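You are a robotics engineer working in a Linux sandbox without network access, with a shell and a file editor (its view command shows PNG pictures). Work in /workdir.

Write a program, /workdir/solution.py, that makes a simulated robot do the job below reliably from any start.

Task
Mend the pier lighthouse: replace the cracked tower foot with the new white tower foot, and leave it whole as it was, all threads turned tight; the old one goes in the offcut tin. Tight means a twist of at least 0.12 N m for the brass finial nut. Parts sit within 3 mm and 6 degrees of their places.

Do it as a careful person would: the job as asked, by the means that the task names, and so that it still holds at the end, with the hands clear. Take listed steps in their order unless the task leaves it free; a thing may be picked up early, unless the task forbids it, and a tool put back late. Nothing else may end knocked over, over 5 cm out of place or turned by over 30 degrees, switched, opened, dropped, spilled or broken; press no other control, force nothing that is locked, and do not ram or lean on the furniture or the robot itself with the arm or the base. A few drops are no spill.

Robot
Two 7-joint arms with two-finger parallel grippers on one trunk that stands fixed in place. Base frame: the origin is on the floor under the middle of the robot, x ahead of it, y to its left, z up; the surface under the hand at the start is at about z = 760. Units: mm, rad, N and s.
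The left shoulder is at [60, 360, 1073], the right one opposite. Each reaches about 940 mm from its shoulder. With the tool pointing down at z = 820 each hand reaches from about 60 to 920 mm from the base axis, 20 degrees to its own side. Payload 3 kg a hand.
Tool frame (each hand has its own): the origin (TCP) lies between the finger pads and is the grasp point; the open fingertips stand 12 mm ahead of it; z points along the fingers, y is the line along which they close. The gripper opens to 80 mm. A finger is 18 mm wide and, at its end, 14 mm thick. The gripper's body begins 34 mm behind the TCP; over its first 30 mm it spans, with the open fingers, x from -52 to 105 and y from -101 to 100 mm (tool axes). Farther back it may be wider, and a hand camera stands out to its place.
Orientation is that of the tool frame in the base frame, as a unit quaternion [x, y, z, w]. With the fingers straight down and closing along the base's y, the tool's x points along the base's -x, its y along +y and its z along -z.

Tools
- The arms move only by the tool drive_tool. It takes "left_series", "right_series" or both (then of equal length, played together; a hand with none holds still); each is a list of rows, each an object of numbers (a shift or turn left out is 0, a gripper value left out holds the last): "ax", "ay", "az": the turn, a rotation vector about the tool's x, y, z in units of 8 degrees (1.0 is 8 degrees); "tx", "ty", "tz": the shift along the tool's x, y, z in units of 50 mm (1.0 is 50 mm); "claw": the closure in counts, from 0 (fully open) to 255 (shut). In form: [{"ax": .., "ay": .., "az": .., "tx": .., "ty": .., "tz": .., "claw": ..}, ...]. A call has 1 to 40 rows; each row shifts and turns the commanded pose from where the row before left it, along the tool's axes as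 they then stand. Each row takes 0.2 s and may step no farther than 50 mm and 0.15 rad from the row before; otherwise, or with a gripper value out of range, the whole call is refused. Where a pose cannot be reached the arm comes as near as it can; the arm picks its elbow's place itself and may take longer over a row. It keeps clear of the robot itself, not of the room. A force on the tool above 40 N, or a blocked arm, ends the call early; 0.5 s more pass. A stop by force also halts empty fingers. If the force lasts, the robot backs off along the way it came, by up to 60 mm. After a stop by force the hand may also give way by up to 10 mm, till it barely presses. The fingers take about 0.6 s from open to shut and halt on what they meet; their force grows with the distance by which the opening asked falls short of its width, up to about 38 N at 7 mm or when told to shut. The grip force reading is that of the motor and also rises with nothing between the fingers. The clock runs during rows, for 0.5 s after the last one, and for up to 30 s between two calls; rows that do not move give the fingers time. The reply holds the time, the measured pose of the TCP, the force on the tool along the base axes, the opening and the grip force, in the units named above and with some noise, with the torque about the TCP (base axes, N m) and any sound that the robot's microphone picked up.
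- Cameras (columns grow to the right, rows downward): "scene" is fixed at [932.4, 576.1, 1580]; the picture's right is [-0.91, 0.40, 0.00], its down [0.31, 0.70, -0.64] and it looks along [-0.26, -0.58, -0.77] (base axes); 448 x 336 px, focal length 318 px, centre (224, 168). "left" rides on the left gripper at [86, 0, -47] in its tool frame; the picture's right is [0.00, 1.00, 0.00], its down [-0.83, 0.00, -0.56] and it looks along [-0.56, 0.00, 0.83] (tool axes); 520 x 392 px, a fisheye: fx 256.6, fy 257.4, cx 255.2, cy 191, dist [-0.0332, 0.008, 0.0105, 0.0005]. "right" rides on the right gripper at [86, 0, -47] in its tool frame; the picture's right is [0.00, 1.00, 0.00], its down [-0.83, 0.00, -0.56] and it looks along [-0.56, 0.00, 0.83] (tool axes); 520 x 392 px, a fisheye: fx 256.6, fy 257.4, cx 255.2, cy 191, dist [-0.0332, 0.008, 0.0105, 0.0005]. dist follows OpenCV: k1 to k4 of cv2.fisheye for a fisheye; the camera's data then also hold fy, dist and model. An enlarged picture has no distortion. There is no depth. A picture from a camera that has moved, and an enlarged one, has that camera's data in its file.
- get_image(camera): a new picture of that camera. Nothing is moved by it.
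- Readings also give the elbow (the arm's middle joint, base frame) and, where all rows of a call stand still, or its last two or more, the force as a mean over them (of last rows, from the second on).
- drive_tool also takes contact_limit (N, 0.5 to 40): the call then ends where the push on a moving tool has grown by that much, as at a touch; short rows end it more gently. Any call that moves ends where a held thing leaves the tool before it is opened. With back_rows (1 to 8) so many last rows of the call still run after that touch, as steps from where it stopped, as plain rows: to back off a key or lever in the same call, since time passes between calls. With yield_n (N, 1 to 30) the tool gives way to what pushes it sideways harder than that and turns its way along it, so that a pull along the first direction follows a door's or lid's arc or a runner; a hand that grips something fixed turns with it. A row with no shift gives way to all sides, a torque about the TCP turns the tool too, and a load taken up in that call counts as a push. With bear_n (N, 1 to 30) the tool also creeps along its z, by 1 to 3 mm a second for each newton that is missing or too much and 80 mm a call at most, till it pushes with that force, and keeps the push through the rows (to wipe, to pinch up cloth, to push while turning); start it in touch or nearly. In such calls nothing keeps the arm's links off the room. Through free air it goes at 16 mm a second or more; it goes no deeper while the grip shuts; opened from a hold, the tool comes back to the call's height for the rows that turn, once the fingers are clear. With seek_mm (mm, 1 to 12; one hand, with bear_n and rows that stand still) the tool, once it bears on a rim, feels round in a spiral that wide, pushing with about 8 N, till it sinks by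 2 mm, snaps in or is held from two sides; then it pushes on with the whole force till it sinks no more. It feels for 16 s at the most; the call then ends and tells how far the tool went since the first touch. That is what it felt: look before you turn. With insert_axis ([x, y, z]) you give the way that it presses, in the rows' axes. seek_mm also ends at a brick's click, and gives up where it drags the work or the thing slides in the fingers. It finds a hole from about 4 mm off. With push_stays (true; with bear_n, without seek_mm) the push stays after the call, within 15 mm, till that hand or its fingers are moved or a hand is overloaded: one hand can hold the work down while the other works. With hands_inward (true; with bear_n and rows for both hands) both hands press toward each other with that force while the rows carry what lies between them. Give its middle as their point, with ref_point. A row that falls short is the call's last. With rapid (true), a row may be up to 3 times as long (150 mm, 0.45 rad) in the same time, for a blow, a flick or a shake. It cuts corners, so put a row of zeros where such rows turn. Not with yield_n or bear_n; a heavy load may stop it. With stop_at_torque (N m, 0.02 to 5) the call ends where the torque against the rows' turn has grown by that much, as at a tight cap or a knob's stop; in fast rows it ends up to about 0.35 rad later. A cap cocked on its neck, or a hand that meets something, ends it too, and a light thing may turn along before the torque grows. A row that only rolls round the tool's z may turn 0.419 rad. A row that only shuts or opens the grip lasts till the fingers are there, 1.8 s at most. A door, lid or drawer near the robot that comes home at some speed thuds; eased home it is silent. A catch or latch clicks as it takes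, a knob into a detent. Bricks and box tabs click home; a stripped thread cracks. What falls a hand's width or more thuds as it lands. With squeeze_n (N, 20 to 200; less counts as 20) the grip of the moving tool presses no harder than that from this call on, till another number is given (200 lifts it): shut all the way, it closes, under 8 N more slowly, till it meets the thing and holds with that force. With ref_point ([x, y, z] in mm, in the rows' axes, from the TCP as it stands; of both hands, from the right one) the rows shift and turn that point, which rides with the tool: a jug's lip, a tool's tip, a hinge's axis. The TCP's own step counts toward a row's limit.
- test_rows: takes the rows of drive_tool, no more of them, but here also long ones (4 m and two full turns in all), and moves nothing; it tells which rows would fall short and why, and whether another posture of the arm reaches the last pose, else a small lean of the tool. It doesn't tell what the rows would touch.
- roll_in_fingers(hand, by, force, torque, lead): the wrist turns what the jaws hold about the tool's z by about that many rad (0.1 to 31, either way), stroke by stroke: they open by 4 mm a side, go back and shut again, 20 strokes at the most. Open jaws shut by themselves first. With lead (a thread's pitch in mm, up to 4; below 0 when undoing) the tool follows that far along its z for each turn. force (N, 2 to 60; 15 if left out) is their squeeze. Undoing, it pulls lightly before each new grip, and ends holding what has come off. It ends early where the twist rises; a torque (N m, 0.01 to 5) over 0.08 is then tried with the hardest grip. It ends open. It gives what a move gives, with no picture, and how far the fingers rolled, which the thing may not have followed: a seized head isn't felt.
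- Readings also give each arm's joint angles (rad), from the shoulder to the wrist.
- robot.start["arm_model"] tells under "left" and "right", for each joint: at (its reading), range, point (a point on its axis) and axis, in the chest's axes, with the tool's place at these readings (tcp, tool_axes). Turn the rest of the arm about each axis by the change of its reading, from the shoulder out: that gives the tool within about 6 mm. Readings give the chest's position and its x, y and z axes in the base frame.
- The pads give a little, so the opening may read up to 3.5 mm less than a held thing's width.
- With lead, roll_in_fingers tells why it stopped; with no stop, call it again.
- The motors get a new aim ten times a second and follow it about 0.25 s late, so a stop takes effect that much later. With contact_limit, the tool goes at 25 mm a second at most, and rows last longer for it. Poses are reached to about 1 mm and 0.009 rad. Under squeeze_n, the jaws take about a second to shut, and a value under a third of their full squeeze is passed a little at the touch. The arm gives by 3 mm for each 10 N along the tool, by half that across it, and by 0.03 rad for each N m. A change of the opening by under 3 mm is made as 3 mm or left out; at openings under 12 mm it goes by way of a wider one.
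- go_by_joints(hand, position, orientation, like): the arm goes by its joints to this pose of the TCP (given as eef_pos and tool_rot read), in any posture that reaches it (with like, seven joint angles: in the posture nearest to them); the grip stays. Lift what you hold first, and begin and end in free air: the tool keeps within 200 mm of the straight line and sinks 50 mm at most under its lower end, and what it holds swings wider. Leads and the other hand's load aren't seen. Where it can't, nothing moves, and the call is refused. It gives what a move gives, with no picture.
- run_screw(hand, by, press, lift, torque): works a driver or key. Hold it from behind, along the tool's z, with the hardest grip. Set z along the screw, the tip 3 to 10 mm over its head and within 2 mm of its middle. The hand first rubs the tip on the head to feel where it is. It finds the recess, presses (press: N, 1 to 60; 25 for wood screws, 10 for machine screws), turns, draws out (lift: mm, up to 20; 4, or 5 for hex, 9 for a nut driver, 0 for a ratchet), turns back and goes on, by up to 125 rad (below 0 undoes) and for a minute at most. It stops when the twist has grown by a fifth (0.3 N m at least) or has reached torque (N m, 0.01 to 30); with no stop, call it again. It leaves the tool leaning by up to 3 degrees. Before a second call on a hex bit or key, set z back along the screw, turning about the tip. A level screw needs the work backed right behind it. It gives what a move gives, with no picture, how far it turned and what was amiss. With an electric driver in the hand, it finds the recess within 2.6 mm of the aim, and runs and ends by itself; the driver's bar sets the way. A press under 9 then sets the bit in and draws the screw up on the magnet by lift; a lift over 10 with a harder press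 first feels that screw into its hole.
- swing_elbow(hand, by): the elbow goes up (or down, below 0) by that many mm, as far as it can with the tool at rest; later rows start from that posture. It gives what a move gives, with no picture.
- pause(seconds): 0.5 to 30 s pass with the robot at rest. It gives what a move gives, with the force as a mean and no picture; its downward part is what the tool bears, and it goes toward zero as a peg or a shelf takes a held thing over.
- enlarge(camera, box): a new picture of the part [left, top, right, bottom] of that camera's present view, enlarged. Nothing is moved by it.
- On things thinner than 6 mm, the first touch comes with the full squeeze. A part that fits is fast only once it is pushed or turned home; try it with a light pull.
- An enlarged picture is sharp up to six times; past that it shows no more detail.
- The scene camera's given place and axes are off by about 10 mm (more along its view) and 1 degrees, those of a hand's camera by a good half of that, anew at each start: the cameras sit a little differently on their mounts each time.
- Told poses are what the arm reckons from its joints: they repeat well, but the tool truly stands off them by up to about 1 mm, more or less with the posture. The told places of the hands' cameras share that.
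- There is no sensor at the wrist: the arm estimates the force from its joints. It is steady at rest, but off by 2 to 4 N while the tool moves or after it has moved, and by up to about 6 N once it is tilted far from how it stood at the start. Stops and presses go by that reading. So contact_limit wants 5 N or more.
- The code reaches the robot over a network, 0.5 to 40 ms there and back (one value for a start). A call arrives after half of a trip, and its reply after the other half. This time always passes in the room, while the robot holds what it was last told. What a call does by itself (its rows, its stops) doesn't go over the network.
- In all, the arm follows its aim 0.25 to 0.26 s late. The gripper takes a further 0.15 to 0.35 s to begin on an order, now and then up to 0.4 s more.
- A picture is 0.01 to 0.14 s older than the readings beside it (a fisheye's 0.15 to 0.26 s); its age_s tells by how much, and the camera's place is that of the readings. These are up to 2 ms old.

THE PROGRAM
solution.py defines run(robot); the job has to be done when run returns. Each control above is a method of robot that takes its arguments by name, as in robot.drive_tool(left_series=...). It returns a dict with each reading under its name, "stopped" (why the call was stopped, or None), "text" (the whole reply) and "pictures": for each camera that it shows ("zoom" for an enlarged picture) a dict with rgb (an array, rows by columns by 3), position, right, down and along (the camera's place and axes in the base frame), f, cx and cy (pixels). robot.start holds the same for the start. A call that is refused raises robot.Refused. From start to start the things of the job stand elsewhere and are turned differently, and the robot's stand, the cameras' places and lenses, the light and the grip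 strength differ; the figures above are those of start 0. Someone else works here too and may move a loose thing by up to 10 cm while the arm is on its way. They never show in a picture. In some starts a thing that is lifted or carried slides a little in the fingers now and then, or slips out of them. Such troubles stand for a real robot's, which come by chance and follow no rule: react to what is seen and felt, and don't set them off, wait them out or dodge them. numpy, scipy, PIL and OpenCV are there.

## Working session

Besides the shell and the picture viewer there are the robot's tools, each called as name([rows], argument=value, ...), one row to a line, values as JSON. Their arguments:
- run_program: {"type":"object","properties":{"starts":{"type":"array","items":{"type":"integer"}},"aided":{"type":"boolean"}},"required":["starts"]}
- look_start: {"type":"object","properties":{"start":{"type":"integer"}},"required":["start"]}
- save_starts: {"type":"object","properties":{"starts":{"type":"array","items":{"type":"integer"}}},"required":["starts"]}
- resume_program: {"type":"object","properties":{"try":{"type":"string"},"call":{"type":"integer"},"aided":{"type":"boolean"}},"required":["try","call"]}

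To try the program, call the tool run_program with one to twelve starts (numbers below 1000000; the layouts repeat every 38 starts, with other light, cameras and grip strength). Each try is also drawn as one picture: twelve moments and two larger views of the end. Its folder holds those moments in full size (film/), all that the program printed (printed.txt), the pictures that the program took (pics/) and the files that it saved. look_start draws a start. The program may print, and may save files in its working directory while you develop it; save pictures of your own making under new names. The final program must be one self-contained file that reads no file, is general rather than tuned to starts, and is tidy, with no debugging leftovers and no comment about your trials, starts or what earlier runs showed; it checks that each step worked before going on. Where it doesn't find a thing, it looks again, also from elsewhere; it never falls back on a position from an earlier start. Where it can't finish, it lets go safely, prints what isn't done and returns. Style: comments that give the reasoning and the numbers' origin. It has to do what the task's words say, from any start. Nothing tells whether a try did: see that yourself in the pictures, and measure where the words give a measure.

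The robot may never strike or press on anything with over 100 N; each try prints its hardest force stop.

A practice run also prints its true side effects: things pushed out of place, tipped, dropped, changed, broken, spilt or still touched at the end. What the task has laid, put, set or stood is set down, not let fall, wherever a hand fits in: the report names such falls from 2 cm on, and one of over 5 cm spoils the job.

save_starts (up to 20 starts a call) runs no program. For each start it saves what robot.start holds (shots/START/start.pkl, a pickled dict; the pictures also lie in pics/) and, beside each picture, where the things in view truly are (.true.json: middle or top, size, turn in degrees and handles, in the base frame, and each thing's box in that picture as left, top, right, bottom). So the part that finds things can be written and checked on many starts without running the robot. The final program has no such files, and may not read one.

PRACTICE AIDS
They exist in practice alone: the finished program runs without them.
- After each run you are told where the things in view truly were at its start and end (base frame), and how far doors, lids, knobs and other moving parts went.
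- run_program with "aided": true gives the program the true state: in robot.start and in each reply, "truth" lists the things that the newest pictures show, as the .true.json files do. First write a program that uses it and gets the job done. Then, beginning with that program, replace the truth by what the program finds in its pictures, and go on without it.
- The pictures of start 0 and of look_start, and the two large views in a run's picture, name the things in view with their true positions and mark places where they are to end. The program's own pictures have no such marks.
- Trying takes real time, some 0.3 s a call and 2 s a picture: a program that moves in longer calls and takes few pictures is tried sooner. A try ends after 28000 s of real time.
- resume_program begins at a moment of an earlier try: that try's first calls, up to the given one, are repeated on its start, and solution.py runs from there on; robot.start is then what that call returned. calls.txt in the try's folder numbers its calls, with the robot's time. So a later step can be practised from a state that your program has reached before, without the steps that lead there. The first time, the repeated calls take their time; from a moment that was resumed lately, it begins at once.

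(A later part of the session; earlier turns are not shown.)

```bash
cd /workdir; grep -v "^move" runs/011*/printed.txt | grep . | sed "s/{'stopped': None}//" | cut -c1-250 | head -42
```

```text
turn nut 900.0 y-109 pier [437.0, -152.0, 832.0] y-72 327.8 [437.1, -151.5, 913.4] 1.834 18.9 [-2.5, -2.5, 6.6] [0.1, -0.21, -0.1] 
turn nut 899.0 y-41 pier [437.0, -152.0, 832.0] y-72 337.9 [436.8, -152.3, 913.0] 1.843 19.1 [1.9, -2.9, 5.8] [0.21, -0.16, 0.04] 
turn nut 899.0 y26 pier [437.0, -152.0, 832.0] y-72 348.3 [437.2, -152.2, 911.9] 1.841 18.9 [-0.8, -4.7, 8.1] [0.34, -0.04, -0.15] 
turn nut 898.0 y94 pier [437.0, -152.0, 832.0] y-72 358.6 [436.9, -152.2, 911.2] 1.848 19.1 [0.8, -4.9, 4.7] [0.3, -0.09, -0.14] 
turn nut 897.0 y162 pier [438.0, -152.0, 833.0] y-74 369.0 [437.5, -153.6, 911.2] 1.845 18.9 [0.9, -3.4, 7.3] [0.05, -0.34, -0.13] 
turn nut 897.0 y-131 pier [438.0, -151.0, 833.0] y-73 379.4 [437.9, -153.2, 909.9] 1.843 19.1 [2.6, -4.5, 5.4] [0.01, -0.34, -0.02] 
turn nut 896.0 y-63 pier [438.0, -151.0, 833.0] y-72 389.6 [438.3, -153.1, 909.4] 1.843 18.9 [2.7, -6.2, 7.1] [0.13, -0.1, 0.02] 
turn nut 896.0 y94 pier [436.0, -147.0, 832.0] y-108 399.9 [436.7, -152.2, 906.9] 1.859 19.1 [-2.4, -2.7, 5.5] [0.27, -0.07, 0.27] 
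claw 255 [ 435.6 -150.7  910.2] gap 0.0 22.9 F [-2.6, 13.4, 23.9] None t 406.1
press 407.6 [434.7, -153.2, 911.6] -3.246 0.0 [-2.9, 6.1, 13.3] [0.45, -0.25, 0.44] 
t nut 890.0 y132 pier [427.0, -156.0, 839.0] y-69 408.7 [434.4, -154.4, 910.4] -3.142 0.0 [-1.7, 3.5, 11.1] [0.21, -0.27, -0.02] 
t nut 890.0 y132 pier [428.0, -156.0, 839.0] y-69 409.8 [434.8, -154.1, 910.2] -3.053 0.0 [-1.6, 5.1, 12.6] [0.22, -0.06, -0.03] 
t nut 890.0 y132 pier [428.0, -156.0, 839.0] y-69 410.9 [434.3, -154.1, 910.1] -2.948 0.0 [-3.0, 6.1, 10.8] [0.21, -0.39, 0.09] 
t nut 890.0 y131 pier [429.0, -156.0, 839.0] y-70 412.0 [434.4, -154.2, 910.1] -2.847 0.0 [-1.8, 5.8, 11.1] [0.29, -0.09, 0.11] 
t nut 891.0 y130 pier [429.0, -156.0, 839.0] y-71 413.1 [434.4, -154.3, 910.4] -2.751 0.0 [-0.7, 4.7, 11.2] [0.16, -0.17, 0.01] 
t nut 891.0 y128 pier [430.0, -156.0, 839.0] y-73 414.2 [434.4, -154.1, 910.5] -2.649 0.0 [-0.7, 4.8, 10.5] [0.26, -0.25, -0.2] 
t nut 892.0 y126 pier [431.0, -156.0, 839.0] y-75 415.3 [434.5, -154.3, 910.7] -2.55 0.0 [-0.9, 4.1, 13.3] [0.36, -0.13, 0.02] 
t nut 893.0 y124 pier [433.0, -157.0, 839.0] y-77 416.4 [434.7, -154.0, 911.1] -2.456 0.0 [-1.8, 5.5, 12.3] [0.39, -0.32, -0.07] 
t nut 893.0 y122 pier [433.0, -157.0, 839.0] y-79 417.5 [434.7, -153.8, 911.2] -2.351 0.0 [-1.8, 6.1, 11.8] [0.18, -0.3, -0.1] 
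t nut 893.0 y121 pier [434.0, -157.0, 839.0] y-80 418.6 [434.7, -153.6, 911.3] -2.255 0.0 [-0.6, 5.3, 12.5] [0.25, -0.01, 0.11] 
t nut 894.0 y118 pier [436.0, -157.0, 839.0] y-83 419.8 [435.1, -153.7, 911.2] -2.162 0.0 [-1.9, 4.9, 13.3] [0.34, -0.32, 0.02] 
t nut 895.0 y114 pier [438.0, -157.0, 839.0] y-88 420.9 [435.5, -153.5, 911.4] -2.056 0.0 [-2.3, 7.3, 13.0] [0.22, -0.47, 0.07] 
t nut 896.0 y109 pier [441.0, -157.0, 838.0] y-93 422.0 [435.5, -153.5, 911.6] -1.957 0.0 [-1.5, 7.6, 12.1] [0.19, -0.38, 0.14] 
t nut 897.0 y104 pier [442.0, -157.0, 838.0] y-98 423.1 [434.8, -153.0, 911.7] -1.847 0.0 [-1.6, 7.0, 10.9] [0.25, -0.35, -0.03] 
t nut 898.0 y100 pier [445.0, -158.0, 838.0] y-103 424.2 [435.1, -153.2, 912.0] -1.751 0.0 [-1.5, 6.7, 11.4] [0.15, -0.45, 0.11] 
t nut 899.0 y96 pier [447.0, -159.0, 838.0] y-107 425.3 [435.3, -153.1, 912.1] -1.651 0.0 [0.0, 6.0, 11.4] [0.47, -0.21, -0.04] 
t nut 900.0 y91 pier [449.0, -160.0, 839.0] y-111 426.4 [434.9, -153.1, 912.1] -1.566 0.0 [-1.5, 8.1, 11.4] [0.18, -0.64, 0.06] 
t nut 901.0 y87 pier [450.0, -161.0, 839.0] y-116 427.5 [434.9, -152.7, 912.2] -1.452 0.0 [-1.7, 9.3, 11.9] [0.03, -0.52, 0.12] 
t nut 901.0 y84 pier [452.0, -162.0, 839.0] y-119 428.6 [434.7, -152.7, 912.5] -1.358 0.0 [0.1, 9.3, 13.1] [-0.04, -0.29, 0.14] 
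t nut 901.0 y80 pier [454.0, -163.0, 840.0] y-124 429.7 [435.5, -153.1, 913.1] -1.251 0.0 [-1.4, 8.0, 12.5] [0.09, -0.45, 0.09] 
t nut 902.0 y78 pier [454.0, -165.0, 841.0] y-125 430.8 [435.3, -153.9, 913.9] -1.152 0.0 [-0.1, 6.1, 12.7] [0.18, -0.45, 0.03] 
t nut 902.0 y78 pier [454.0, -166.0, 841.0] y-125 431.9 [435.5, -153.9, 914.8] -1.061 0.0 [0.2, 7.5, 14.1] [-0.09, -0.36, -0.02] 
t nut 902.0 y78 pier [453.0, -167.0, 842.0] y-125 433.1 [435.6, -153.9, 915.3] -0.958 0.0 [-0.8, 4.2, 11.2] [0.23, -0.51, -0.02] 
t nut 902.0 y78 pier [453.0, -167.0, 842.0] y-125 434.2 [435.8, -154.2, 915.6] -0.86 0.0 [1.4, 4.6, 12.6] [0.18, -0.38, 0.09] 
t nut 902.0 y78 pier [453.0, -167.0, 842.0] y-125 435.3 [437.7, -152.0, 914.4] -0.745 0.0 [4.3, 10.2, 23.4] [-0.15, -0.4, 0.15] 
t nut 902.0 y78 pier [453.0, -168.0, 842.0] y-125 436.4 [438.1, -152.0, 914.6] -0.641 0.0 [4.0, 7.9, 24.8] [-0.04, -0.45, 0.24] 
t nut 902.0 y78 pier [452.0, -168.0, 842.0] y-125 437.5 [438.6, -152.3, 914.8] -0.545 0.0 [3.7, 8.1, 24.3] [-0.17, -0.63, 0.1] 
t nut 903.0 y78 pier [452.0, -169.0, 843.0] y-125 438.6 [438.8, -152.8, 915.3] -0.454 0.0 [5.6, 6.8, 25.4] [0.14, -0.44, 0.16] 
t nut 903.0 y78 pier [451.0, -170.0, 843.0] y-125 439.7 [439.0, -153.2, 915.9] -0.337 0.0 [7.4, 6.1, 24.3] [-0.3, -0.23, 0.15] 
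t nut 903.0 y76 pier [451.0, -171.0, 844.0] y-127 440.8 [439.5, -153.3, 916.0] -0.244 0.0 [9.8, 3.3, 26.4] [-0.11, -0.33, 0.08] 
```

```bash
cd /workdir && ls . dev runs && cat dev/lib0.py && cat dev/kin.py
```

```text
.:
dev
mont.py
pics
runs
shots
solution.py
start0
tab.py
tab2.py
v

dev:
a3.py
a4.py
a5.py
e1.py
e2.py
e3.py
e4.py
e5.py
e6.py
e7.py
e8.py
kin.py
lib0.py
mont.py
showlog.py

runs:
003_start1
004_start2
005_start2
006_start2
006_start6
007_start6
008_start2
009_start2
010_start2
011_start2
import pickle, time
import numpy as np, cv2
from scipy.spatial.transform import Rotation as Rot
np.set_printoptions(precision=3, suppress=True, linewidth=200)
DOWN=np.diag([-1.,1.,-1.])
def Rz(d): return Rot.from_euler('z',d,degrees=True).as_matrix()
def Ry(d): return Rot.from_euler('y',d,degrees=True).as_matrix()
def Rx(d): return Rot.from_euler('x',d,degrees=True).as_matrix()
def down(yaw,tilt=0): return Rz(yaw)@Ry(-tilt)@DOWN
class Bot:
    def __init__(s,robot):
        s.r=robot; s.last=robot.start; s.log=[]; s.truth={}
        s.note(robot.start,'start')
    def note(s,rep,tag):
        if 'left_eef_pos' in rep: s.last=rep
        for t in rep.get('truth',[]) or []:
            s.truth[t['name']]=t
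        s.log.append((tag,rep,{k:v for k,v in s.last.items() if k not in('pictures','text','truth')})); return rep
    def call(s,name,tag=None,**k):
        return s.note(getattr(s.r,name)(**k),tag or name)
    def pose(s,h): return np.array(s.last[h+'_eef_pos']),Rot.from_quat(s.last[h+'_tool_rot']).as_matrix()
    def rows(s,h,p,R=None,step=40,astep=0.14,claw=None,frm=None):
        p0,R0=frm or s.pose(h)
        R=R0 if R is None else R
        p=np.array(p,float)
        rv=Rot.from_matrix(R0.T@R).as_rotvec()
        n=int(max(1,np.ceil(np.linalg.norm(p-p0)/step),np.ceil(np.linalg.norm(rv)/astep)))
        out=[]; Rc=R0
        for i in range(n):
            t=Rc.T@(p-p0)/n/50; a=np.degrees(rv/n)/8
            r=dict(tx=t[0],ty=t[1],tz=t[2],ax=a[0],ay=a[1],az=a[2]); r={k:float(v) for k,v in r.items()}
            if claw is not None: r['claw']=claw
            out.append(r); Rc=Rc@Rot.from_rotvec(rv/n).as_matrix()
        return out
    def move(s,h,p,R=None,step=40,astep=0.14,claw=None,still=0,**k):
        rows=s.rows(h,p,R,step,astep,claw)+[{'tx':0}]*still
        for i in range(0,len(rows),40):
            rep=s.call('drive_tool',**{h+'_series':rows[i:i+40]},**k)
            if rep['stopped']: break
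        q,Q=s.pose(h)
        print('move',h,np.array(p),'err',q-p,'' if R is None else np.degrees(Rot.from_matrix(R.T@Q).as_rotvec()),'F',rep[h+'_ft_force'],'T',rep[h+'_ft_torque'],'gap',rep[h+'_finger_gap'],'t',rep['time'])
        return rep
    def claw(s,h,c,**k):
        rep=s.call('drive_tool',**{h+'_series':[{'claw':c}]},**k)
        print('claw',c,s.pose(h)[0],'gap',rep[h+'_finger_gap'],rep[h+'_grasp_force'],'F',rep[h+'_ft_force'],rep['stopped'],'t',rep['time'])
        return rep
    def img(s,c,tag='img'):
        return s.call('get_image',tag,camera=c)['pictures'][c]
    def zoom(s,c,box,tag='zoom'):
        return s.call('enlarge',tag,camera=c,box=[int(b) for b in box])['pictures']['zoom']
    def zoom_at(s,c,pic,P,half,tag='zoom'):
        u,v=project(pic,np.array(P,float))
        W,H=pic['rgb'].shape[1::-1]
        u=np.clip(u,half,W-half); v=np.clip(v,half,H-half)
        return s.zoom(c,[u-half,v-half,u+half,v+half],tag)
    def save(s): pickle.dump(s.log,open('log.pkl','wb'))
def project(pic,P):
    d=np.asarray(P)-pic['position']
    x,y,z=d@pic['right'],d@pic['down'],d@pic['along']
    if pic.get('model')=='fisheye':
        r=np.hypot(x,y)+1e-9; th=np.arctan2(r,z); k=pic['dist']
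        td=th*(1+k[0]*th**2+k[1]*th**4+k[2]*th**6+k[3]*th**8)
        return np.stack([pic['cx']+pic['f']*td*x/r,pic['cy']+pic['fy']*td*y/r],-1)
    return np.stack([pic['cx']+pic['f']*x/z,pic['cy']+pic.get('fy',pic['f'])*y/z],-1)
def run(robot):
    b=Bot(robot)
    try: main(b)
    finally: b.save()
def show(b,*names):
    for n,t in b.truth.items():
        if any(k in n for k in names): print('   T',n,t.get('centre'),'yaw',t.get('yaw'),'tilt',t.get('tilt'),t.get('foot_top_z'))
def extra(r):
    return {k:v for k,v in r.items() if not k.startswith(('left_','right_','chest')) and k not in('text','truth','pictures','arm_model')}
def spin(a,dz=0.,s=0.41):
    n=int(np.ceil(abs(a)/s))
    return [dict(az=float(np.degrees(a)/n/8),tz=float(dz/n/50))]*n
def cl(g): return int(round(255*(1-g/80)))
Z={'tx':0}
def st(tag,r): 
    print(tag,r['time'],r['right_eef_pos'],r['right_joint angles'][6],r['right_finger_gap'],r['right_ft_force'],r['right_ft_torque'],{k:v for k,v in extra(r).items() if k not in('time',) and 'allow' not in k and 'stopped in' not in k})
    return r
def tr(b):
    n=b.truth['brass finial nut']; p=b.truth['model pier']
    return 'nut %s y%d pier %s y%d'%(n['foot_top_z'][0],n['yaw'],p['centre'],p['yaw'])
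def skew(a): return np.array([[0,-a[2],a[1]],[a[2],0,-a[0]],[-a[1],a[0],0.]])
class Kin:
    def __init__(s,start,h):
        m=start['arm_model'][h]; c=np.array(start['chest position'])
        s.at=np.array(m['at']); s.lo,s.hi=np.array(m['range']).T
        s.pt=np.array(m['point'])+c; s.ax=np.array(m['axis']); s.ax/=np.linalg.norm(s.ax,axis=1)[:,None]
        s.tcp=np.array(m['tcp'])+c; s.R=np.array(m['tool_axes']).T
        s.K=[skew(a) for a in s.ax]; s.K2=[k@k for k in s.K]
    def fk(s,q):
        R=np.eye(3); t=np.zeros(3); P=[]; A=[]
        for i in range(7):
            P.append(R@s.pt[i]+t); A.append(R@s.ax[i])
            d=q[i]-s.at[i]; Q=np.eye(3)+np.sin(d)*s.K[i]+(1-np.cos(d))*s.K2[i]
            t=t+R@(s.pt[i]-Q@s.pt[i]); R=R@Q
        return R@s.tcp+t,R@s.R,np.array(P),np.array(A)
    def ik(s,p,R,q,n=60):
        q=np.array(q,float); mid=(s.lo+s.hi)/2; half=(s.hi-s.lo)/2
        for it in range(n):
            x,Q,P,A=s.fk(q)
            e=np.r_[(p-x)/300,cv2.Rodrigues(R@Q.T)[0][:,0]]
            J=np.vstack([np.cross(A,x-P).T/300,A.T])
            Ji=J.T@np.linalg.inv(J@J.T+1e-3*np.eye(6))
            u=(q-mid)/half
            g=-0.5*u**5; g[:3]+=np.cross(A[:3],P[3]-P[:3])[:,2]/1000
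            dq=Ji@e+((g-Ji@J@g) if it<n-10 else 0)
            q=np.clip(q+dq*min(1,0.5/np.abs(dq).max()),s.lo,s.hi)
        x,Q,P,A=s.fk(q)
        err=np.linalg.norm(p-x)+100*np.linalg.norm(cv2.Rodrigues(R@Q.T)[0])
        return q,err,np.minimum(q-s.lo,s.hi-q).min(),P
```

```bash
cd /workdir && cat dev/e5.py dev/e6.py dev/e8.py dev/showlog.py dev/mont.py; python3 tab.py | head -50
```

```text
def spin(a,dz=0.):
    n=int(np.ceil(abs(a)/0.41))
    return [dict(az=float(np.degrees(a)/n/8),tz=float(dz/n/50))]*n
def cl(g): return int(round(255*(1-g/80)))
Z={'tx':0}
def main(b):
    h='right'
    P=np.array(b.truth['model pier']['centre'])
    b.move('left',[420,400,1100],down(0))
    b.move(h,[P[0],P[1],960],down(0),claw=cl(30))
    a=1.85-b.last['right_joint angles'][6]
    b.call('drive_tool',right_series=spin(a))
    y=-np.degrees(a)
    b.move(h,[P[0],P[1],915],down(y),step=15)
    b.move(h,[P[0],P[1],909],down(y),step=15,still=1)
    S=5.2; d=0.8*S/2/np.pi
    def st(tag,r): 
        print(tag,r['time'],b.pose(h)[0],r['right_joint angles'][6],r['right_finger_gap'],r['right_grasp_force'],r['right_ft_force'],r['right_ft_torque'],{k:v for k,v in extra(r).items() if k not in('time',) and 'allow' not in k})
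    for i in range(16):
        if i==0:
            st('grip',b.call('drive_tool',right_series=[{'claw':255}]))
            st('press',b.call('drive_tool',right_series=[Z]*4+spin(-1.0),bear_n=8)); show(b,'pier','nut')
            b.claw(h,cl(30)); b.move(h,[P[0],P[1],909]); b.call('drive_tool',right_series=spin(1.0))
        st('turn %d'%i,b.call('drive_tool',right_series=[{'claw':255}]+spin(-S,-d))); show(b,'pier','nut')
        if i>=6:
            st(' pull',b.call('drive_tool',right_series=[{'tz':-3/50},Z,Z])); show(b,'pier','nut')
            b.zoom(h,[195,250,315,370],'pull%d'%i)
            if b.truth['brass finial nut']['centre'][2]-b.truth['green roof']['centre'][2]>18+(i+1)*d+1.8: break
            b.call('drive_tool',right_series=[{'tz':3/50}])
        b.call('drive_tool',right_series=[{'claw':cl(30)}]+spin(S))
    b.move(h,[P[0],P[1],930]); b.call('drive_tool',right_series=spin(S-a))
    b.move(h,[P[0],P[1],932],down(0),still=2)
    pic=b.img(h); b.zoom_at(h,pic,[P[0],P[1],912],50,'nut_over')
    b.move(h,[380,-300,932],down(0)); b.move(h,[380,-300,785],down(0))
    st('set',b.move(h,[380,-300,765],down(0),step=2,contact_limit=5)); b.claw(h,cl(40)); show(b,'nut')
    b.move(h,[380,-300,830],down(0),still=2); pic=b.img(h); b.zoom_at(h,pic,[380,-300,770],45,'nut_table')
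    R=down(0,-43)
    b.move(h,[380,-300,950],R,claw=cl(66))
    for name,z0,gz,spot in (('roof',881,15.5,[380,-360]),('lantern',857,23,[380,-420]),('gallery',848,15.5,[380,-490]),('red',818,24,[380,-570]),('cracked',782,30,[400,-650])):
        P=np.array(b.truth['model pier']['centre'])
        b.move(h,[P[0],P[1],950],R,claw=cl(66))
        b.move(h,[P[0],P[1],z0+gz+6],R,step=15,contact_limit=8)
        b.move(h,[P[0],P[1],z0+gz],R,step=15,contact_limit=8)
        b.claw(h,255); show(b,name,'pier')
        pic=b.img(h); b.zoom_at(h,pic,[P[0],P[1],z0+gz-8],75,name+'_grip')
        b.move(h,[P[0],P[1],905+gz+12],R,step=12); show(b,name,'pier')
        b.move(h,[P[0]+33,P[1],905+gz+12],R,step=20,still=2)
        pic=b.img(h); b.zoom_at(h,pic,[P[0]+22,P[1],912],85,name+'_off')
        b.move(h,[*spot,905+gz+12],R); b.move(h,[*spot,760+gz+8],R)
        st('set',b.move(h,[*spot,760+gz-6],R,step=2,contact_limit=5)); b.claw(h,cl(66)); show(b,name)
        b.move(h,[*spot,760+gz+40],R,still=2); pic=b.img(h); b.zoom_at(h,pic,[*spot,770],55,name+'_table')
        b.move(h,[*spot,950],R)
    R=down(90,35); cam=np.array([P[0],P[1]-130,925]); b.move(h,cam-R@[86,0,-47.],R,still=2,claw=0)
    pic=b.img(h); b.zoom_at(h,pic,[P[0],P[1],898],30,'tip');b.zoom_at(h,pic,[P[0],P[1],840],110,'rod')
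def main(b):
    h='right'
    R=down(0,-43)
    b.move(h,[430,-190,990],down(0),claw=cl(66))
    b.move(h,[430,-300,1000],R)
    for name,z0,gz,spot,op in (('white tower',782,30,[509,-12],66),('red tower',818,24,[380,-570],52),('gallery',848,15.5,[380,-490],58),('lantern',857,23,[380,-419.5],40),('roof',881,15.5,[381,-356],46)):
        P=np.array(b.truth['model pier']['centre'])
        b.move(h,[*spot,950],R,claw=cl(op))
        b.move(h,[*spot,760+gz+6],R); b.move(h,[*spot,760+gz],R); b.claw(h,255)
        b.move(h,[*spot,905+gz+12],R)
        b.move(h,[P[0]+33,P[1],905+gz+8],R,still=2)
        pic=b.img(h); b.zoom_at(h,pic,[P[0]+22,P[1],912],95,name+'_off'); show(b,name,'pier')
        for off in ([2.4,1.9,1.4,0.9,0.4,0] if name in('white tower','red tower') else [0,0.7,-0.7]):
            o=np.array([0,off]) if name!='red tower' else np.array([off,0])
            b.move(h,[*(P[:2]+o),905+gz+6],R); b.move(h,[*(P[:2]+o),905+gz+3],R)
            r=st('try %s'%off,b.move(h,[*(P[:2]+o),905+gz-7],R,step=2,contact_limit=5)); show(b,name,'pier')
            if not r['stopped']: break
        p=b.pose(h)[0]
        st('slide',b.move(h,[*P[:2],z0+gz-3],R,step=5,contact_limit=6)); show(b,name,'pier')
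        b.claw(h,cl(op+8)); b.move(h,[*P[:2],950],R,step=20); show(b,name,'pier')
    P=np.array(b.truth['model pier']['centre'])
    R=down(0)
    b.move(h,[379,-300,950],R,claw=cl(36)); b.move(h,[379,-300,780],R); b.move(h,[379,-300,773.5],R); b.claw(h,255)
    b.move(h,[379,-300,940],R); b.move(h,[*P[:2],940],R)
    a=-3.35-b.last['right_joint angles'][6]
    b.call('drive_tool',right_series=spin(a)); R=down(-np.degrees(a))
    b.move(h,[*P[:2],929],R,still=2); b.zoom(h,[195,230,315,350],'nut_off')
    b.move(h,[*P[:2],921],R)
    st('nut on',b.move(h,[*P[:2],910],R,step=2,contact_limit=5)); show(b,'nut','pier'); b.zoom(h,[195,230,315,350],'nut_on')
def main(b):
    h='right'
    P=[436.3,-152.]
    S=5.1; d=0.8*S/2/np.pi
    for i in range(8):
        r=b.call('drive_tool',right_series=[{'claw':255},Z,Z]+spin(S,d),bear_n=7); st('turn '+tr(b),r)
        b.call('drive_tool',right_series=[{'claw':cl(30)}]+spin(-S))
        b.move(h,[*P,914.3-(i+1)*d])
    b.claw(h,255)
    st('press',b.call('drive_tool',right_series=[Z]*5,bear_n=12,push_stays=True))
    for i in range(30):
        r=b.call('drive_tool',right_series=spin(0.1,s=0.1)+[Z,Z],bear_n=12 if i<24 else 25,push_stays=True); st('t '+tr(b),r)
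        if r['right_joint angles'][6]>1.95: break
    print('\n'*2000)
import sys,pickle,re; sys.path.insert(0,'dev')
from mont import mont
L=pickle.load(open(sys.argv[1]+'/log.pkl','rb'))
Z=[(f'{i}:{e[0]}',p['rgb'][...,::-1]) for i,e in enumerate(L) for p in e[1].get('pictures',{}).values() if re.search(sys.argv[2],f'{i}:{e[0]}')]
print([z[0] for z in Z])
mont([z[1] for z in Z],'v/a.png',int(sys.argv[3]),float(sys.argv[4]),[z[0] for z in Z])
import sys, cv2, numpy as np
def mont(files, out, cols, scale=1.0, labels=None):
    ims=[cv2.imread(f) if isinstance(f,str) else f for f in files]
    ims=[cv2.resize(i,None,fx=scale,fy=scale,interpolation=cv2.INTER_CUBIC if scale>1 else cv2.INTER_AREA) for i in ims]
    h=max(i.shape[0] for i in ims); w=max(i.shape[1] for i in ims)
    rows=(len(ims)+cols-1)//cols
    M=np.zeros((rows*h,cols*w,3),np.uint8)
    for k,i in enumerate(ims):
        r,c=divmod(k,cols); i=i.copy()
        lab=labels[k] if labels else (files[k][-28:] if isinstance(files[k],str) else str(k))
        cv2.putText(i,lab,(3,12),0,0.4,(0,255,255),1)
        M[r*h:r*h+i.shape[0],c*w:c*w+i.shape[1]]=i
    cv2.imwrite(out,M)
if __name__=='__main__':
    mont(sys.argv[4:],sys.argv[1],int(sys.argv[2]),float(sys.argv[3]))
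0 pier (761, -169, 832, 135) new (915, -247, 778, 110) tin (850, 310, 761, 90) car (464, -204, 856, 90) spr (576, -256, 778, 90) L [648.2, 189.3, 1097.4] R [562.6, -312.9, 1087.5]
      [('model', 135, [130.0, 64.0, 145.0]), ('white', 110, [44.0, 44.0, 36.0]), ('red', 135, [37.0, 37.0, 30.0]), ('black', 135, [46.0, 46.0, 16.0]), ('yellow', 135, [26.0, 26.0, 24.0]), ('green', 135, [34.0, 34.0, 15.0]), ('brass', 135, [20.0, 20.0, 20.0]), ('cracked', 135, [44.0, 44.0, 36.0]), ('offcut', 90, [110.0, 72.0])]
1 pier (693, -62, 832, -87) new (595, 4, 778, -55) tin (650, -560, 774, -96) car None spr None L [420.2, 575.8, 1091.0] R [482.3, -373.2, 1087.0]
      [('model', -87, [130.0, 64.0, 145.0]), ('white', -55, [44.0, 44.0, 36.0]), ('red', -87, [37.0, 37.0, 30.0]), ('black', -87, [46.0, 46.0, 16.0]), ('yellow', -87, [26.0, 26.0, 24.0]), ('green', -87, [34.0, 34.0, 15.0]), ('brass', -87, [20.0, 20.0, 20.0]), ('cracked', -87, [44.0, 44.0, 36.0]), ('offcut', -96, [130.0, 90.0, 28.0]), ('dusting', -87, [173.0, 31.0, 31.0])]
2 pier (436, -154, 832, -92) new (509, -12, 778, -89) tin (600, -560, 761, -90) car None spr None L [408.7, -37.4, 1082.0] R [384.6, -393.7, 1132.3]
      [('model', -92, [130.0, 64.0, 145.0]), ('white', -89, [44.0, 44.0, 36.0]), ('red', -92, [37.0, 37.0, 30.0]), ('black', -92, [46.0, 46.0, 16.0]), ('yellow', -92, [26.0, 26.0, 24.0]), ('green', -92, [34.0, 34.0, 15.0]), ('brass', -92, [20.0, 20.0, 20.0]), ('cracked', -92, [44.0, 44.0, 36.0]), ('offcut', -90, [110.0, 72.0]), ('dusting', -87, [173.0, 31.0, 31.0])]
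3 pier (473, -147, 832, -67) new (561, -113, 778, -100) tin (600, -660, 761, -90) car None spr None L [516.5, -21.4, 1066.9] R [383.2, -451.3, 1104.7]
      [('model', -67, [130.0, 64.0, 145.0]), ('white', -100, [44.0, 44.0, 36.0]), ('red', -67, [37.0, 37.0, 30.0]), ('black', -67, [46.0, 46.0, 16.0]), ('yellow', -67, [26.0, 26.0, 24.0]), ('green', -67, [34.0, 34.0, 15.0]), ('brass', -67, [20.0, 20.0, 20.0]), ('cracked', -67, [44.0, 44.0, 36.0]), ('offcut', -90, [110.0, 72.0]), ('dusting', -87, [173.0, 31.0, 31.0])]
4 pier (587, -53, 832, -62) new (507, 56, 778, -70) tin (600, -560, 774, -96) car None spr None L [571.0, 104.3, 1085.9] R [554.2, -392.5, 1127.0]
      [('model', -62, [130.0, 64.0, 145.0]), ('white', -70, [44.0, 44.0, 36.0]), ('red', -62, [37.0, 37.0, 30.0]), ('black', -62, [46.0, 46.0, 16.0]), ('yellow', -62, [26.0, 26.0, 24.0]), ('green', -62, [34.0, 34.0, 15.0]), ('brass', -62, [20.0, 20.0, 20.0]), ('cracked', -62, [44.0, 44.0, 36.0]), ('offcut', -96, [130.0, 90.0, 28.0])]
5 pier (410, -58, 832, -126) new (521, 49, 778, -103) tin (600, -560, 774, -96) car None spr None L [406.7, 56.6, 1103.5] R [364.7, -363.7, 1096.8]
      [('model', -126, [130.0, 64.0, 145.0]), ('white', -103, [44.0, 44.0, 36.0]), ('red', -126, [37.0, 37.0, 30.0]), ('black', -126, [46.0, 46.0, 16.0]), ('yellow', -126, [26.0, 26.0, 24.0]), ('green', -126, [34.0, 34.0, 15.0]), ('brass', -126, [20.0, 20.0, 20.0]), ('cracked', -126, [44.0, 44.0, 36.0]), ('offcut', -96, [130.0, 90.0, 28.0]), ('dusting', -87, [173.0, 31.0, 31.0])]
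6 pier (698, -73, 832, -101) new (653, 57, 778, -85) tin (700, -560, 774, -96) car None spr None L [524.9, 97.0, 1105.8] R [518.4, -422.3, 1124.3]
      [('model', -101, [130.0, 64.0, 145.0]), ('white', -85, [44.0, 44.0, 36.0]), ('red', -101, [37.0, 37.0, 30.0]), ('black', -101, [46.0, 46.0, 16.0]), ('yellow', -101, [26.0, 26.0, 24.0]), ('green', -101, [34.0, 34.0, 15.0]), ('brass', -101, [20.0, 20.0, 20.0]), ('cracked', -101, [44.0, 44.0, 36.0]), ('offcut', -96, [130.0, 90.0, 28.0]), ('dusting', -87, [173.0, 31.0, 31.0])]
7 pier (440, -113, 832, -79) new (498, 31, 778, -86) tin (600, -560, 761, -90) car None spr None L [522.2, 31.6, 1165.8] R [413.9, -394.0, 1172.0]
      [('model', -79, [130.0, 64.0, 145.0]), ('white', -86, [44.0, 44.0, 36.0]), ('red', -79, [37.0, 37.0, 30.0]), ('black', -79, [46.0, 46.0, 16.0]), ('yellow', -79, [26.0, 26.0, 24.0]), ('green', -79, [34.0, 34.0, 15.0]), ('brass', -79, [20.0, 20.0, 20.0]), ('cracked', -79, [44.0, 44.0, 36.0]), ('offcut', -90, [110.0, 72.0])]
8 pier (569, -85, 832, -128) new (653, -5, 778, -109) tin (700, -560, 761, -90) car None spr None L [540.3, 96.9, 1093.0] R [435.3, -349.4, 1144.4]
      [('model', -128, [130.0, 64.0, 145.0]), ('white', -109, [44.0, 44.0, 36.0]), ('red', -128, [37.0, 37.0, 30.0]), ('black', -128, [46.0, 46.0, 16.0]), ('yellow', -128, [26.0, 26.0, 24.0]), ('green', -128, [34.0, 34.0, 15.0]), ('brass', -128, [20.0, 20.0, 20.0]), ('cracked', -128, [44.0, 44.0, 36.0]), ('offcut', -90, [110.0, 72.0])]
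9 pier (613, -117, 832, -13) new (497, -12, 778, -66) tin (600, -560, 761, -90) car None spr None L [409.2, 32.1, 1073.4] R [362.5, -368.8, 1123.9]
      [('model', -13, [130.0, 64.0, 145.0]), ('white', -66, [44.0, 44.0, 36.0]), ('red', -13, [37.0, 37.0, 30.0]), ('black', -13, [46.0, 46.0, 16.0]), ('yellow', -13, [26.0, 26.0, 24.0]), ('green', -13, [34.0, 34.0, 15.0]), ('brass', -13, [20.0, 20.0, 20.0]), ('cracked', -13, [44.0, 44.0, 36.0]), ('offcut', -90, [110.0, 72.0])]
10 pier (393, -199, 832, -141) new (532, -65, 778, -101) tin (600, -560, 774, -96) car None spr None L [566.2, -6.0, 1164.0] R [438.1, -524.9, 1102.6]
      [('model', -141, [130.0, 64.0, 145.0]), ('white', -101, [44.0, 44.0, 36.0]), ('red', -141, [37.0, 37.0, 30.0]), ('black', -141, [46.0, 46.0, 16.0]), ('yellow', -141, [26.0, 26.0, 24.0]), ('green', -141, [34.0, 34.0, 15.0]), ('brass', -141, [20.0, 20.0, 20.0]), ('cracked', -141, [44.0, 44.0, 36.0]), ('offcut', -96, [130.0, 90.0, 28.0]), ('dusting', -87, [173.0, 31.0, 31.0])]
11 pier (617, -77, 832, -91) new (568, 62, 778, -86) tin (650, -560, 774, -96) car None spr None L [656.1, 127.6, 1130.9] R [521.9, -408.5, 1089.6]
      [('model', -91, [130.0, 64.0, 145.0]), ('white', -86, [44.0, 44.0, 36.0]), ('red', -91, [37.0, 37.0, 30.0]), ('black', -91, [46.0, 46.0, 16.0]), ('yellow', -91, [26.0, 26.0, 24.0]), ('green', -91, [34.0, 34.0, 15.0]), ('brass', -91, [20.0, 20.0, 20.0]), ('cracked', -91, [44.0, 44.0, 36.0]), ('offcut', -96, [130.0, 90.0, 28.0]), ('dusting', -87, [173.0, 31.0, 31.0])]
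12 pier (437, -134, 832, -143) new (507, -55, 778, -101) tin (600, -610, 774, -96) car None spr None L [600.3, 19.1, 1099.5] R [432.7, -533.5, 1113.0]
      [('model', -143, [130.0, 64.0, 145.0]), ('white', -101, [44.0, 44.0, 36.0]), ('red', -143, [37.0, 37.0, 30.0]), ('black', -143, [46.0, 46.0, 16.0]), ('yellow', -143, [26.0, 26.0, 24.0]), ('green', -143, [34.0, 34.0, 15.0]), ('brass', -143, [20.0, 20.0, 20.0]), ('cracked', -143, [44.0, 44.0, 36.0]), ('offcut', -96, [130.0, 90.0, 28.0]), ('dusting', -87, [173.0, 31.0, 31.0])]
13 pier (479, -100, 832, -105) new (555, 43, 778, -68) tin (600, -560, 774, -96) car None spr None L [484.2, 33.0, 1155.4] R [449.1, -469.9, 1115.8]
      [('model', -105, [130.0, 64.0, 145.0]), ('white', -68, [44.0, 44.0, 36.0]), ('red', -105, [37.0, 37.0, 30.0]), ('black', -105, [46.0, 46.0, 16.0]), ('yellow', -105, [26.0, 26.0, 24.0]), ('green', -105, [34.0, 34.0, 15.0]), ('brass', -105, [20.0, 20.0, 20.0]), ('cracked', -105, [44.0, 44.0, 36.0]), ('offcut', -96, [130.0, 90.0, 28.0]), ('dusting', -87, [173.0, 31.0, 31.0])]
14 pier (410, -158, 832, -123) new (497, -48, 778, -92) tin (600, -560, 774, -96) car None spr None L [406.7, -55.3, 1084.5] R [389.4, -547.2, 1068.2]
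      [('model', -123, [130.0, 64.0, 145.0]), ('white', -92, [44.0, 44.0, 36.0]), ('red', -123, [37.0, 37.0, 30.0]), ('black', -123, [46.0, 46.0, 16.0]), ('yellow', -123, [26.0, 26.0, 24.0]), ('green', -123, [34.0, 34.0, 15.0]), ('brass', -123, [20.0, 20.0, 20.0]), ('cracked', -123, [44.0, 44.0, 36.0]), ('offcut', -96, [130.0, 90.0, 28.0]), ('dusting', -87, [173.0, 31.0, 31.0])]
15 pier (457, -146, 832, -92) new (511, 24, 778, -77) tin (600, -560, 774, -96) car None spr None L [600.1, -4.2, 1130.1] R [493.6, -469.1, 1133.1]
      [('model', -92, [130.0, 64.0, 145.0]), ('white', -77, [44.0, 44.0, 36.0]), ('red', -92, [37.0, 37.0, 30.0]), ('black', -92, [46.0, 46.0, 16.0]), ('yellow', -92, [26.0, 26.0, 24.0]), ('green', -92, [34.0, 34.0, 15.0]), ('brass', -92, [20.0, 20.0, 20.0]), ('cracked', -92, [44.0, 44.0, 36.0]), ('offcut', -96, [130.0, 90.0, 28.0]), ('dusting', -87, [173.0, 31.0, 31.0])]
16 pier (442, 52, 832, -126) new (542, 31, 778, -105) tin (650, -560, 761, -90) car None spr None L [491.0, 198.9, 1173.4] R [604.9, -276.4, 1133.9]
      [('model', -126, [130.0, 64.0, 145.0]), ('white', -105, [44.0, 44.0, 36.0]), ('red', -126, [37.0, 37.0, 30.0]), ('black', -126, [46.0, 46.0, 16.0]), ('yellow', -126, [26.0, 26.0, 24.0]), ('green', -126, [34.0, 34.0, 15.0]), ('brass', -126, [20.0, 20.0, 20.0]), ('cracked', -126, [44.0, 44.0, 36.0]), ('offcut', -90, [110.0, 72.0])]
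17 pier (787, -186, 832, 145) new (925, -277, 778, 105) tin (850, 310, 761, 90) car (465, -204, 856, 90) spr None L [672.2, 174.5, 1095.5] R [432.5, -312.7, 1077.8]
      [('model', 145, [130.0, 64.0, 145.0]), ('white', 105, [44.0, 44.0, 36.0]), ('red', 145, [37.0, 37.0, 30.0]), ('black', 145, [46.0, 46.0, 16.0]), ('yellow', 145, [26.0, 26.0, 24.0]), ('green', 145, [34.0, 34.0, 15.0]), ('brass', 145, [20.0, 20.0, 20.0]), ('cracked', 145, [44.0, 44.0, 36.0]), ('offcut', 90, [110.0, 72.0])]
18 pier (641, -89, 832, -105) new (603, 8, 778, -79) tin (700, -560, 774, -96) car None spr None L [516.5, 97.5, 1106.3] R [554.6, -375.8, 1115.3]
      [('model', -105, [130.0, 64.0, 145.0]), ('white', -79, [44.0, 44.0, 36.0]), ('red', -105, [37.0, 37.0, 30.0]), ('black', -105, [46.0, 46.0, 16.0]), ('yellow', -105, [26.0, 26.0, 24.0]), ('green', -105, [34.0, 34.0, 15.0]), ('brass', -105, [20.0, 20.0, 20.0]), ('cracked', -105, [44.0, 44.0, 36.0]), ('offcut', -96, [130.0, 90.0, 28.0]), ('dusting', -87, [173.0, 31.0, 31.0])]
19 pier (473, -31, 832, -75) new (540, 4, 778, -88) tin (600, -560, 774, -96) car None spr None L [407.4, 51.4, 1100.0] R [561.2, -336.5, 1097.7]
      [('model', -75, [130.0, 64.0, 145.0]), ('white', -88, [44.0, 44.0, 36.0]), ('red', -75, [37.0, 37.0, 30.0]), ('black', -75, [46.0, 46.0, 16.0]), ('yellow', -75, [26.0, 26.0, 24.0]), ('green', -75, [34.0, 34.0, 15.0]), ('brass', -75, [20.0, 20.0, 20.0]), ('cracked', -75, [44.0, 44.0, 36.0]), ('offcut', -96, [130.0, 90.0, 28.0])]
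20 pier (700, -59, 832, -72) new (598, 53, 778, -79) tin (650, -560, 774, -96) car None spr None L [598.0, 101.6, 1156.9] R [553.0, -386.9, 1122.9]
      [('model', -72, [130.0, 64.0, 145.0]), ('white', -79, [44.0, 44.0, 36.0]), ('red', -72, [37.0, 37.0, 30.0]), ('black', -72, [46.0, 46.0, 16.0]), ('yellow', -72, [26.0, 26.0, 24.0]), ('green', -72, [34.0, 34.0, 15.0]), ('brass', -72, [20.0, 20.0, 20.0]), ('cracked', -72, [44.0, 44.0, 36.0]), ('offcut', -96, [130.0, 90.0, 28.0]), ('dusting', -87, [173.0, 31.0, 31.0])]
21 pier (416, -113, 832, -128) new (528, -112, 778, -106) tin (600, -610, 761, -90) car None spr None L [547.4, -4.8, 1095.3] R [442.2, -426.7, 1113.3]
      [('model', -128, [130.0, 64.0, 145.0]), ('white', -106, [44.0, 44.0, 36.0]), ('red', -128, [37.0, 37.0, 30.0]), ('black', -128, [46.0, 46.0, 16.0]), ('yellow', -128, [26.0, 26.0, 24.0]), ('green', -128, [34.0, 34.0, 15.0]), ('brass', -128, [20.0, 20.0, 20.0]), ('cracked', -128, [44.0, 44.0, 36.0]), ('offcut', -90, [110.0, 72.0]), ('dusting', -87, [173.0, 31.0, 31.0])]
22 pier (541, -105, 832, -57) new (574, -31, 778, -97) tin (650, -610, 761, -90) car None spr None L [598.9, 23.8, 1162.4] R [471.0, -429.4, 1149.9]
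      [('model', -57, [130.0, 64.0, 145.0]), ('white', -97, [44.0, 44.0, 36.0]), ('red', -57, [37.0, 37.0, 30.0]), ('black', -57, [46.0, 46.0, 16.0]), ('yellow', -57, [26.0, 26.0, 24.0]), ('green', -57, [34.0, 34.0, 15.0]), ('brass', -57, [20.0, 20.0, 20.0]), ('cracked', -57, [44.0, 44.0, 36.0]), ('offcut', -90, [110.0, 72.0]), ('dusting', -87, [173.0, 31.0, 31.0])]
23 pier (474, -55, 832, -49) new (523, 52, 778, -78) tin (600, -560, 761, -90) car None spr None L [531.3, 104.7, 1149.7] R [420.1, -314.2, 1125.6]
      [('model', -49, [130.0, 64.0, 145.0]), ('white', -78, [44.0, 44.0, 36.0]), ('red', -49, [37.0, 37.0, 30.0]), ('black', -49, [46.0, 46.0, 16.0]), ('yellow', -49, [26.0, 26.0, 24.0]), ('green', -49, [34.0, 34.0, 15.0]), ('brass', -49, [20.0, 20.0, 20.0]), ('cracked', -49, [44.0, 44.0, 36.0]), ('offcut', -90, [110.0, 72.0])]
24 pier (613, -81, 832, -33) new (628, 22, 778, -71) tin (700, -560, 774, -96) car None spr None L [428.2, 561.7, 1127.3] R [573.0, -388.6, 1137.4]
      [('model', -33, [130.0, 64.0, 145.0]), ('white', -71, [44.0, 44.0, 36.0]), ('red', -33, [37.0, 37.0, 30.0]), ('black', -33, [46.0, 46.0, 16.0]), ('yellow', -33, [26.0, 26.0, 24.0]), ('green', -33, [34.0, 34.0, 15.0]), ('brass', -33, [20.0, 20.0, 20.0]), ('cracked', -33, [44.0, 44.0, 36.0]), ('offcut', -96, [130.0, 90.0, 28.0]), ('dusting', -87, [173.0, 31.0, 31.0])]Exception ignored on flushing sys.stdout:
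BrokenPipeError: [Errno 32] Broken pipe
```

```bash
cd /workdir && python3 mont.py v/a.png 3 1.0 shots/0/pics/000_scene.png shots/0/pics/000_right.png shots/0/pics/000_left.png shots/2/pics/000_scene.png shots/2/pics/000_right.png shots/2/pics/000_left.png shots/6/pics/000_scene.png shots/6/pics/000_right.png shots/6/pics/000_left.png && cp v/a.png v/b.png && python3 dev/showlog.py runs/008_start2 '_off|_table|nut_over|pull|tip|rod' 6 0.5
```

```text
['25:pull6', '30:pull7', '35:nut_over', '42:nut_table', '53:roof_off', '60:roof_table', '71:lantern_off', '78:lantern_table', '89:gallery_off', '96:gallery_table', '107:red_off', '114:red_table', '125:cracked_off', '132:cracked_table', '136:tip', '137:rod']
```

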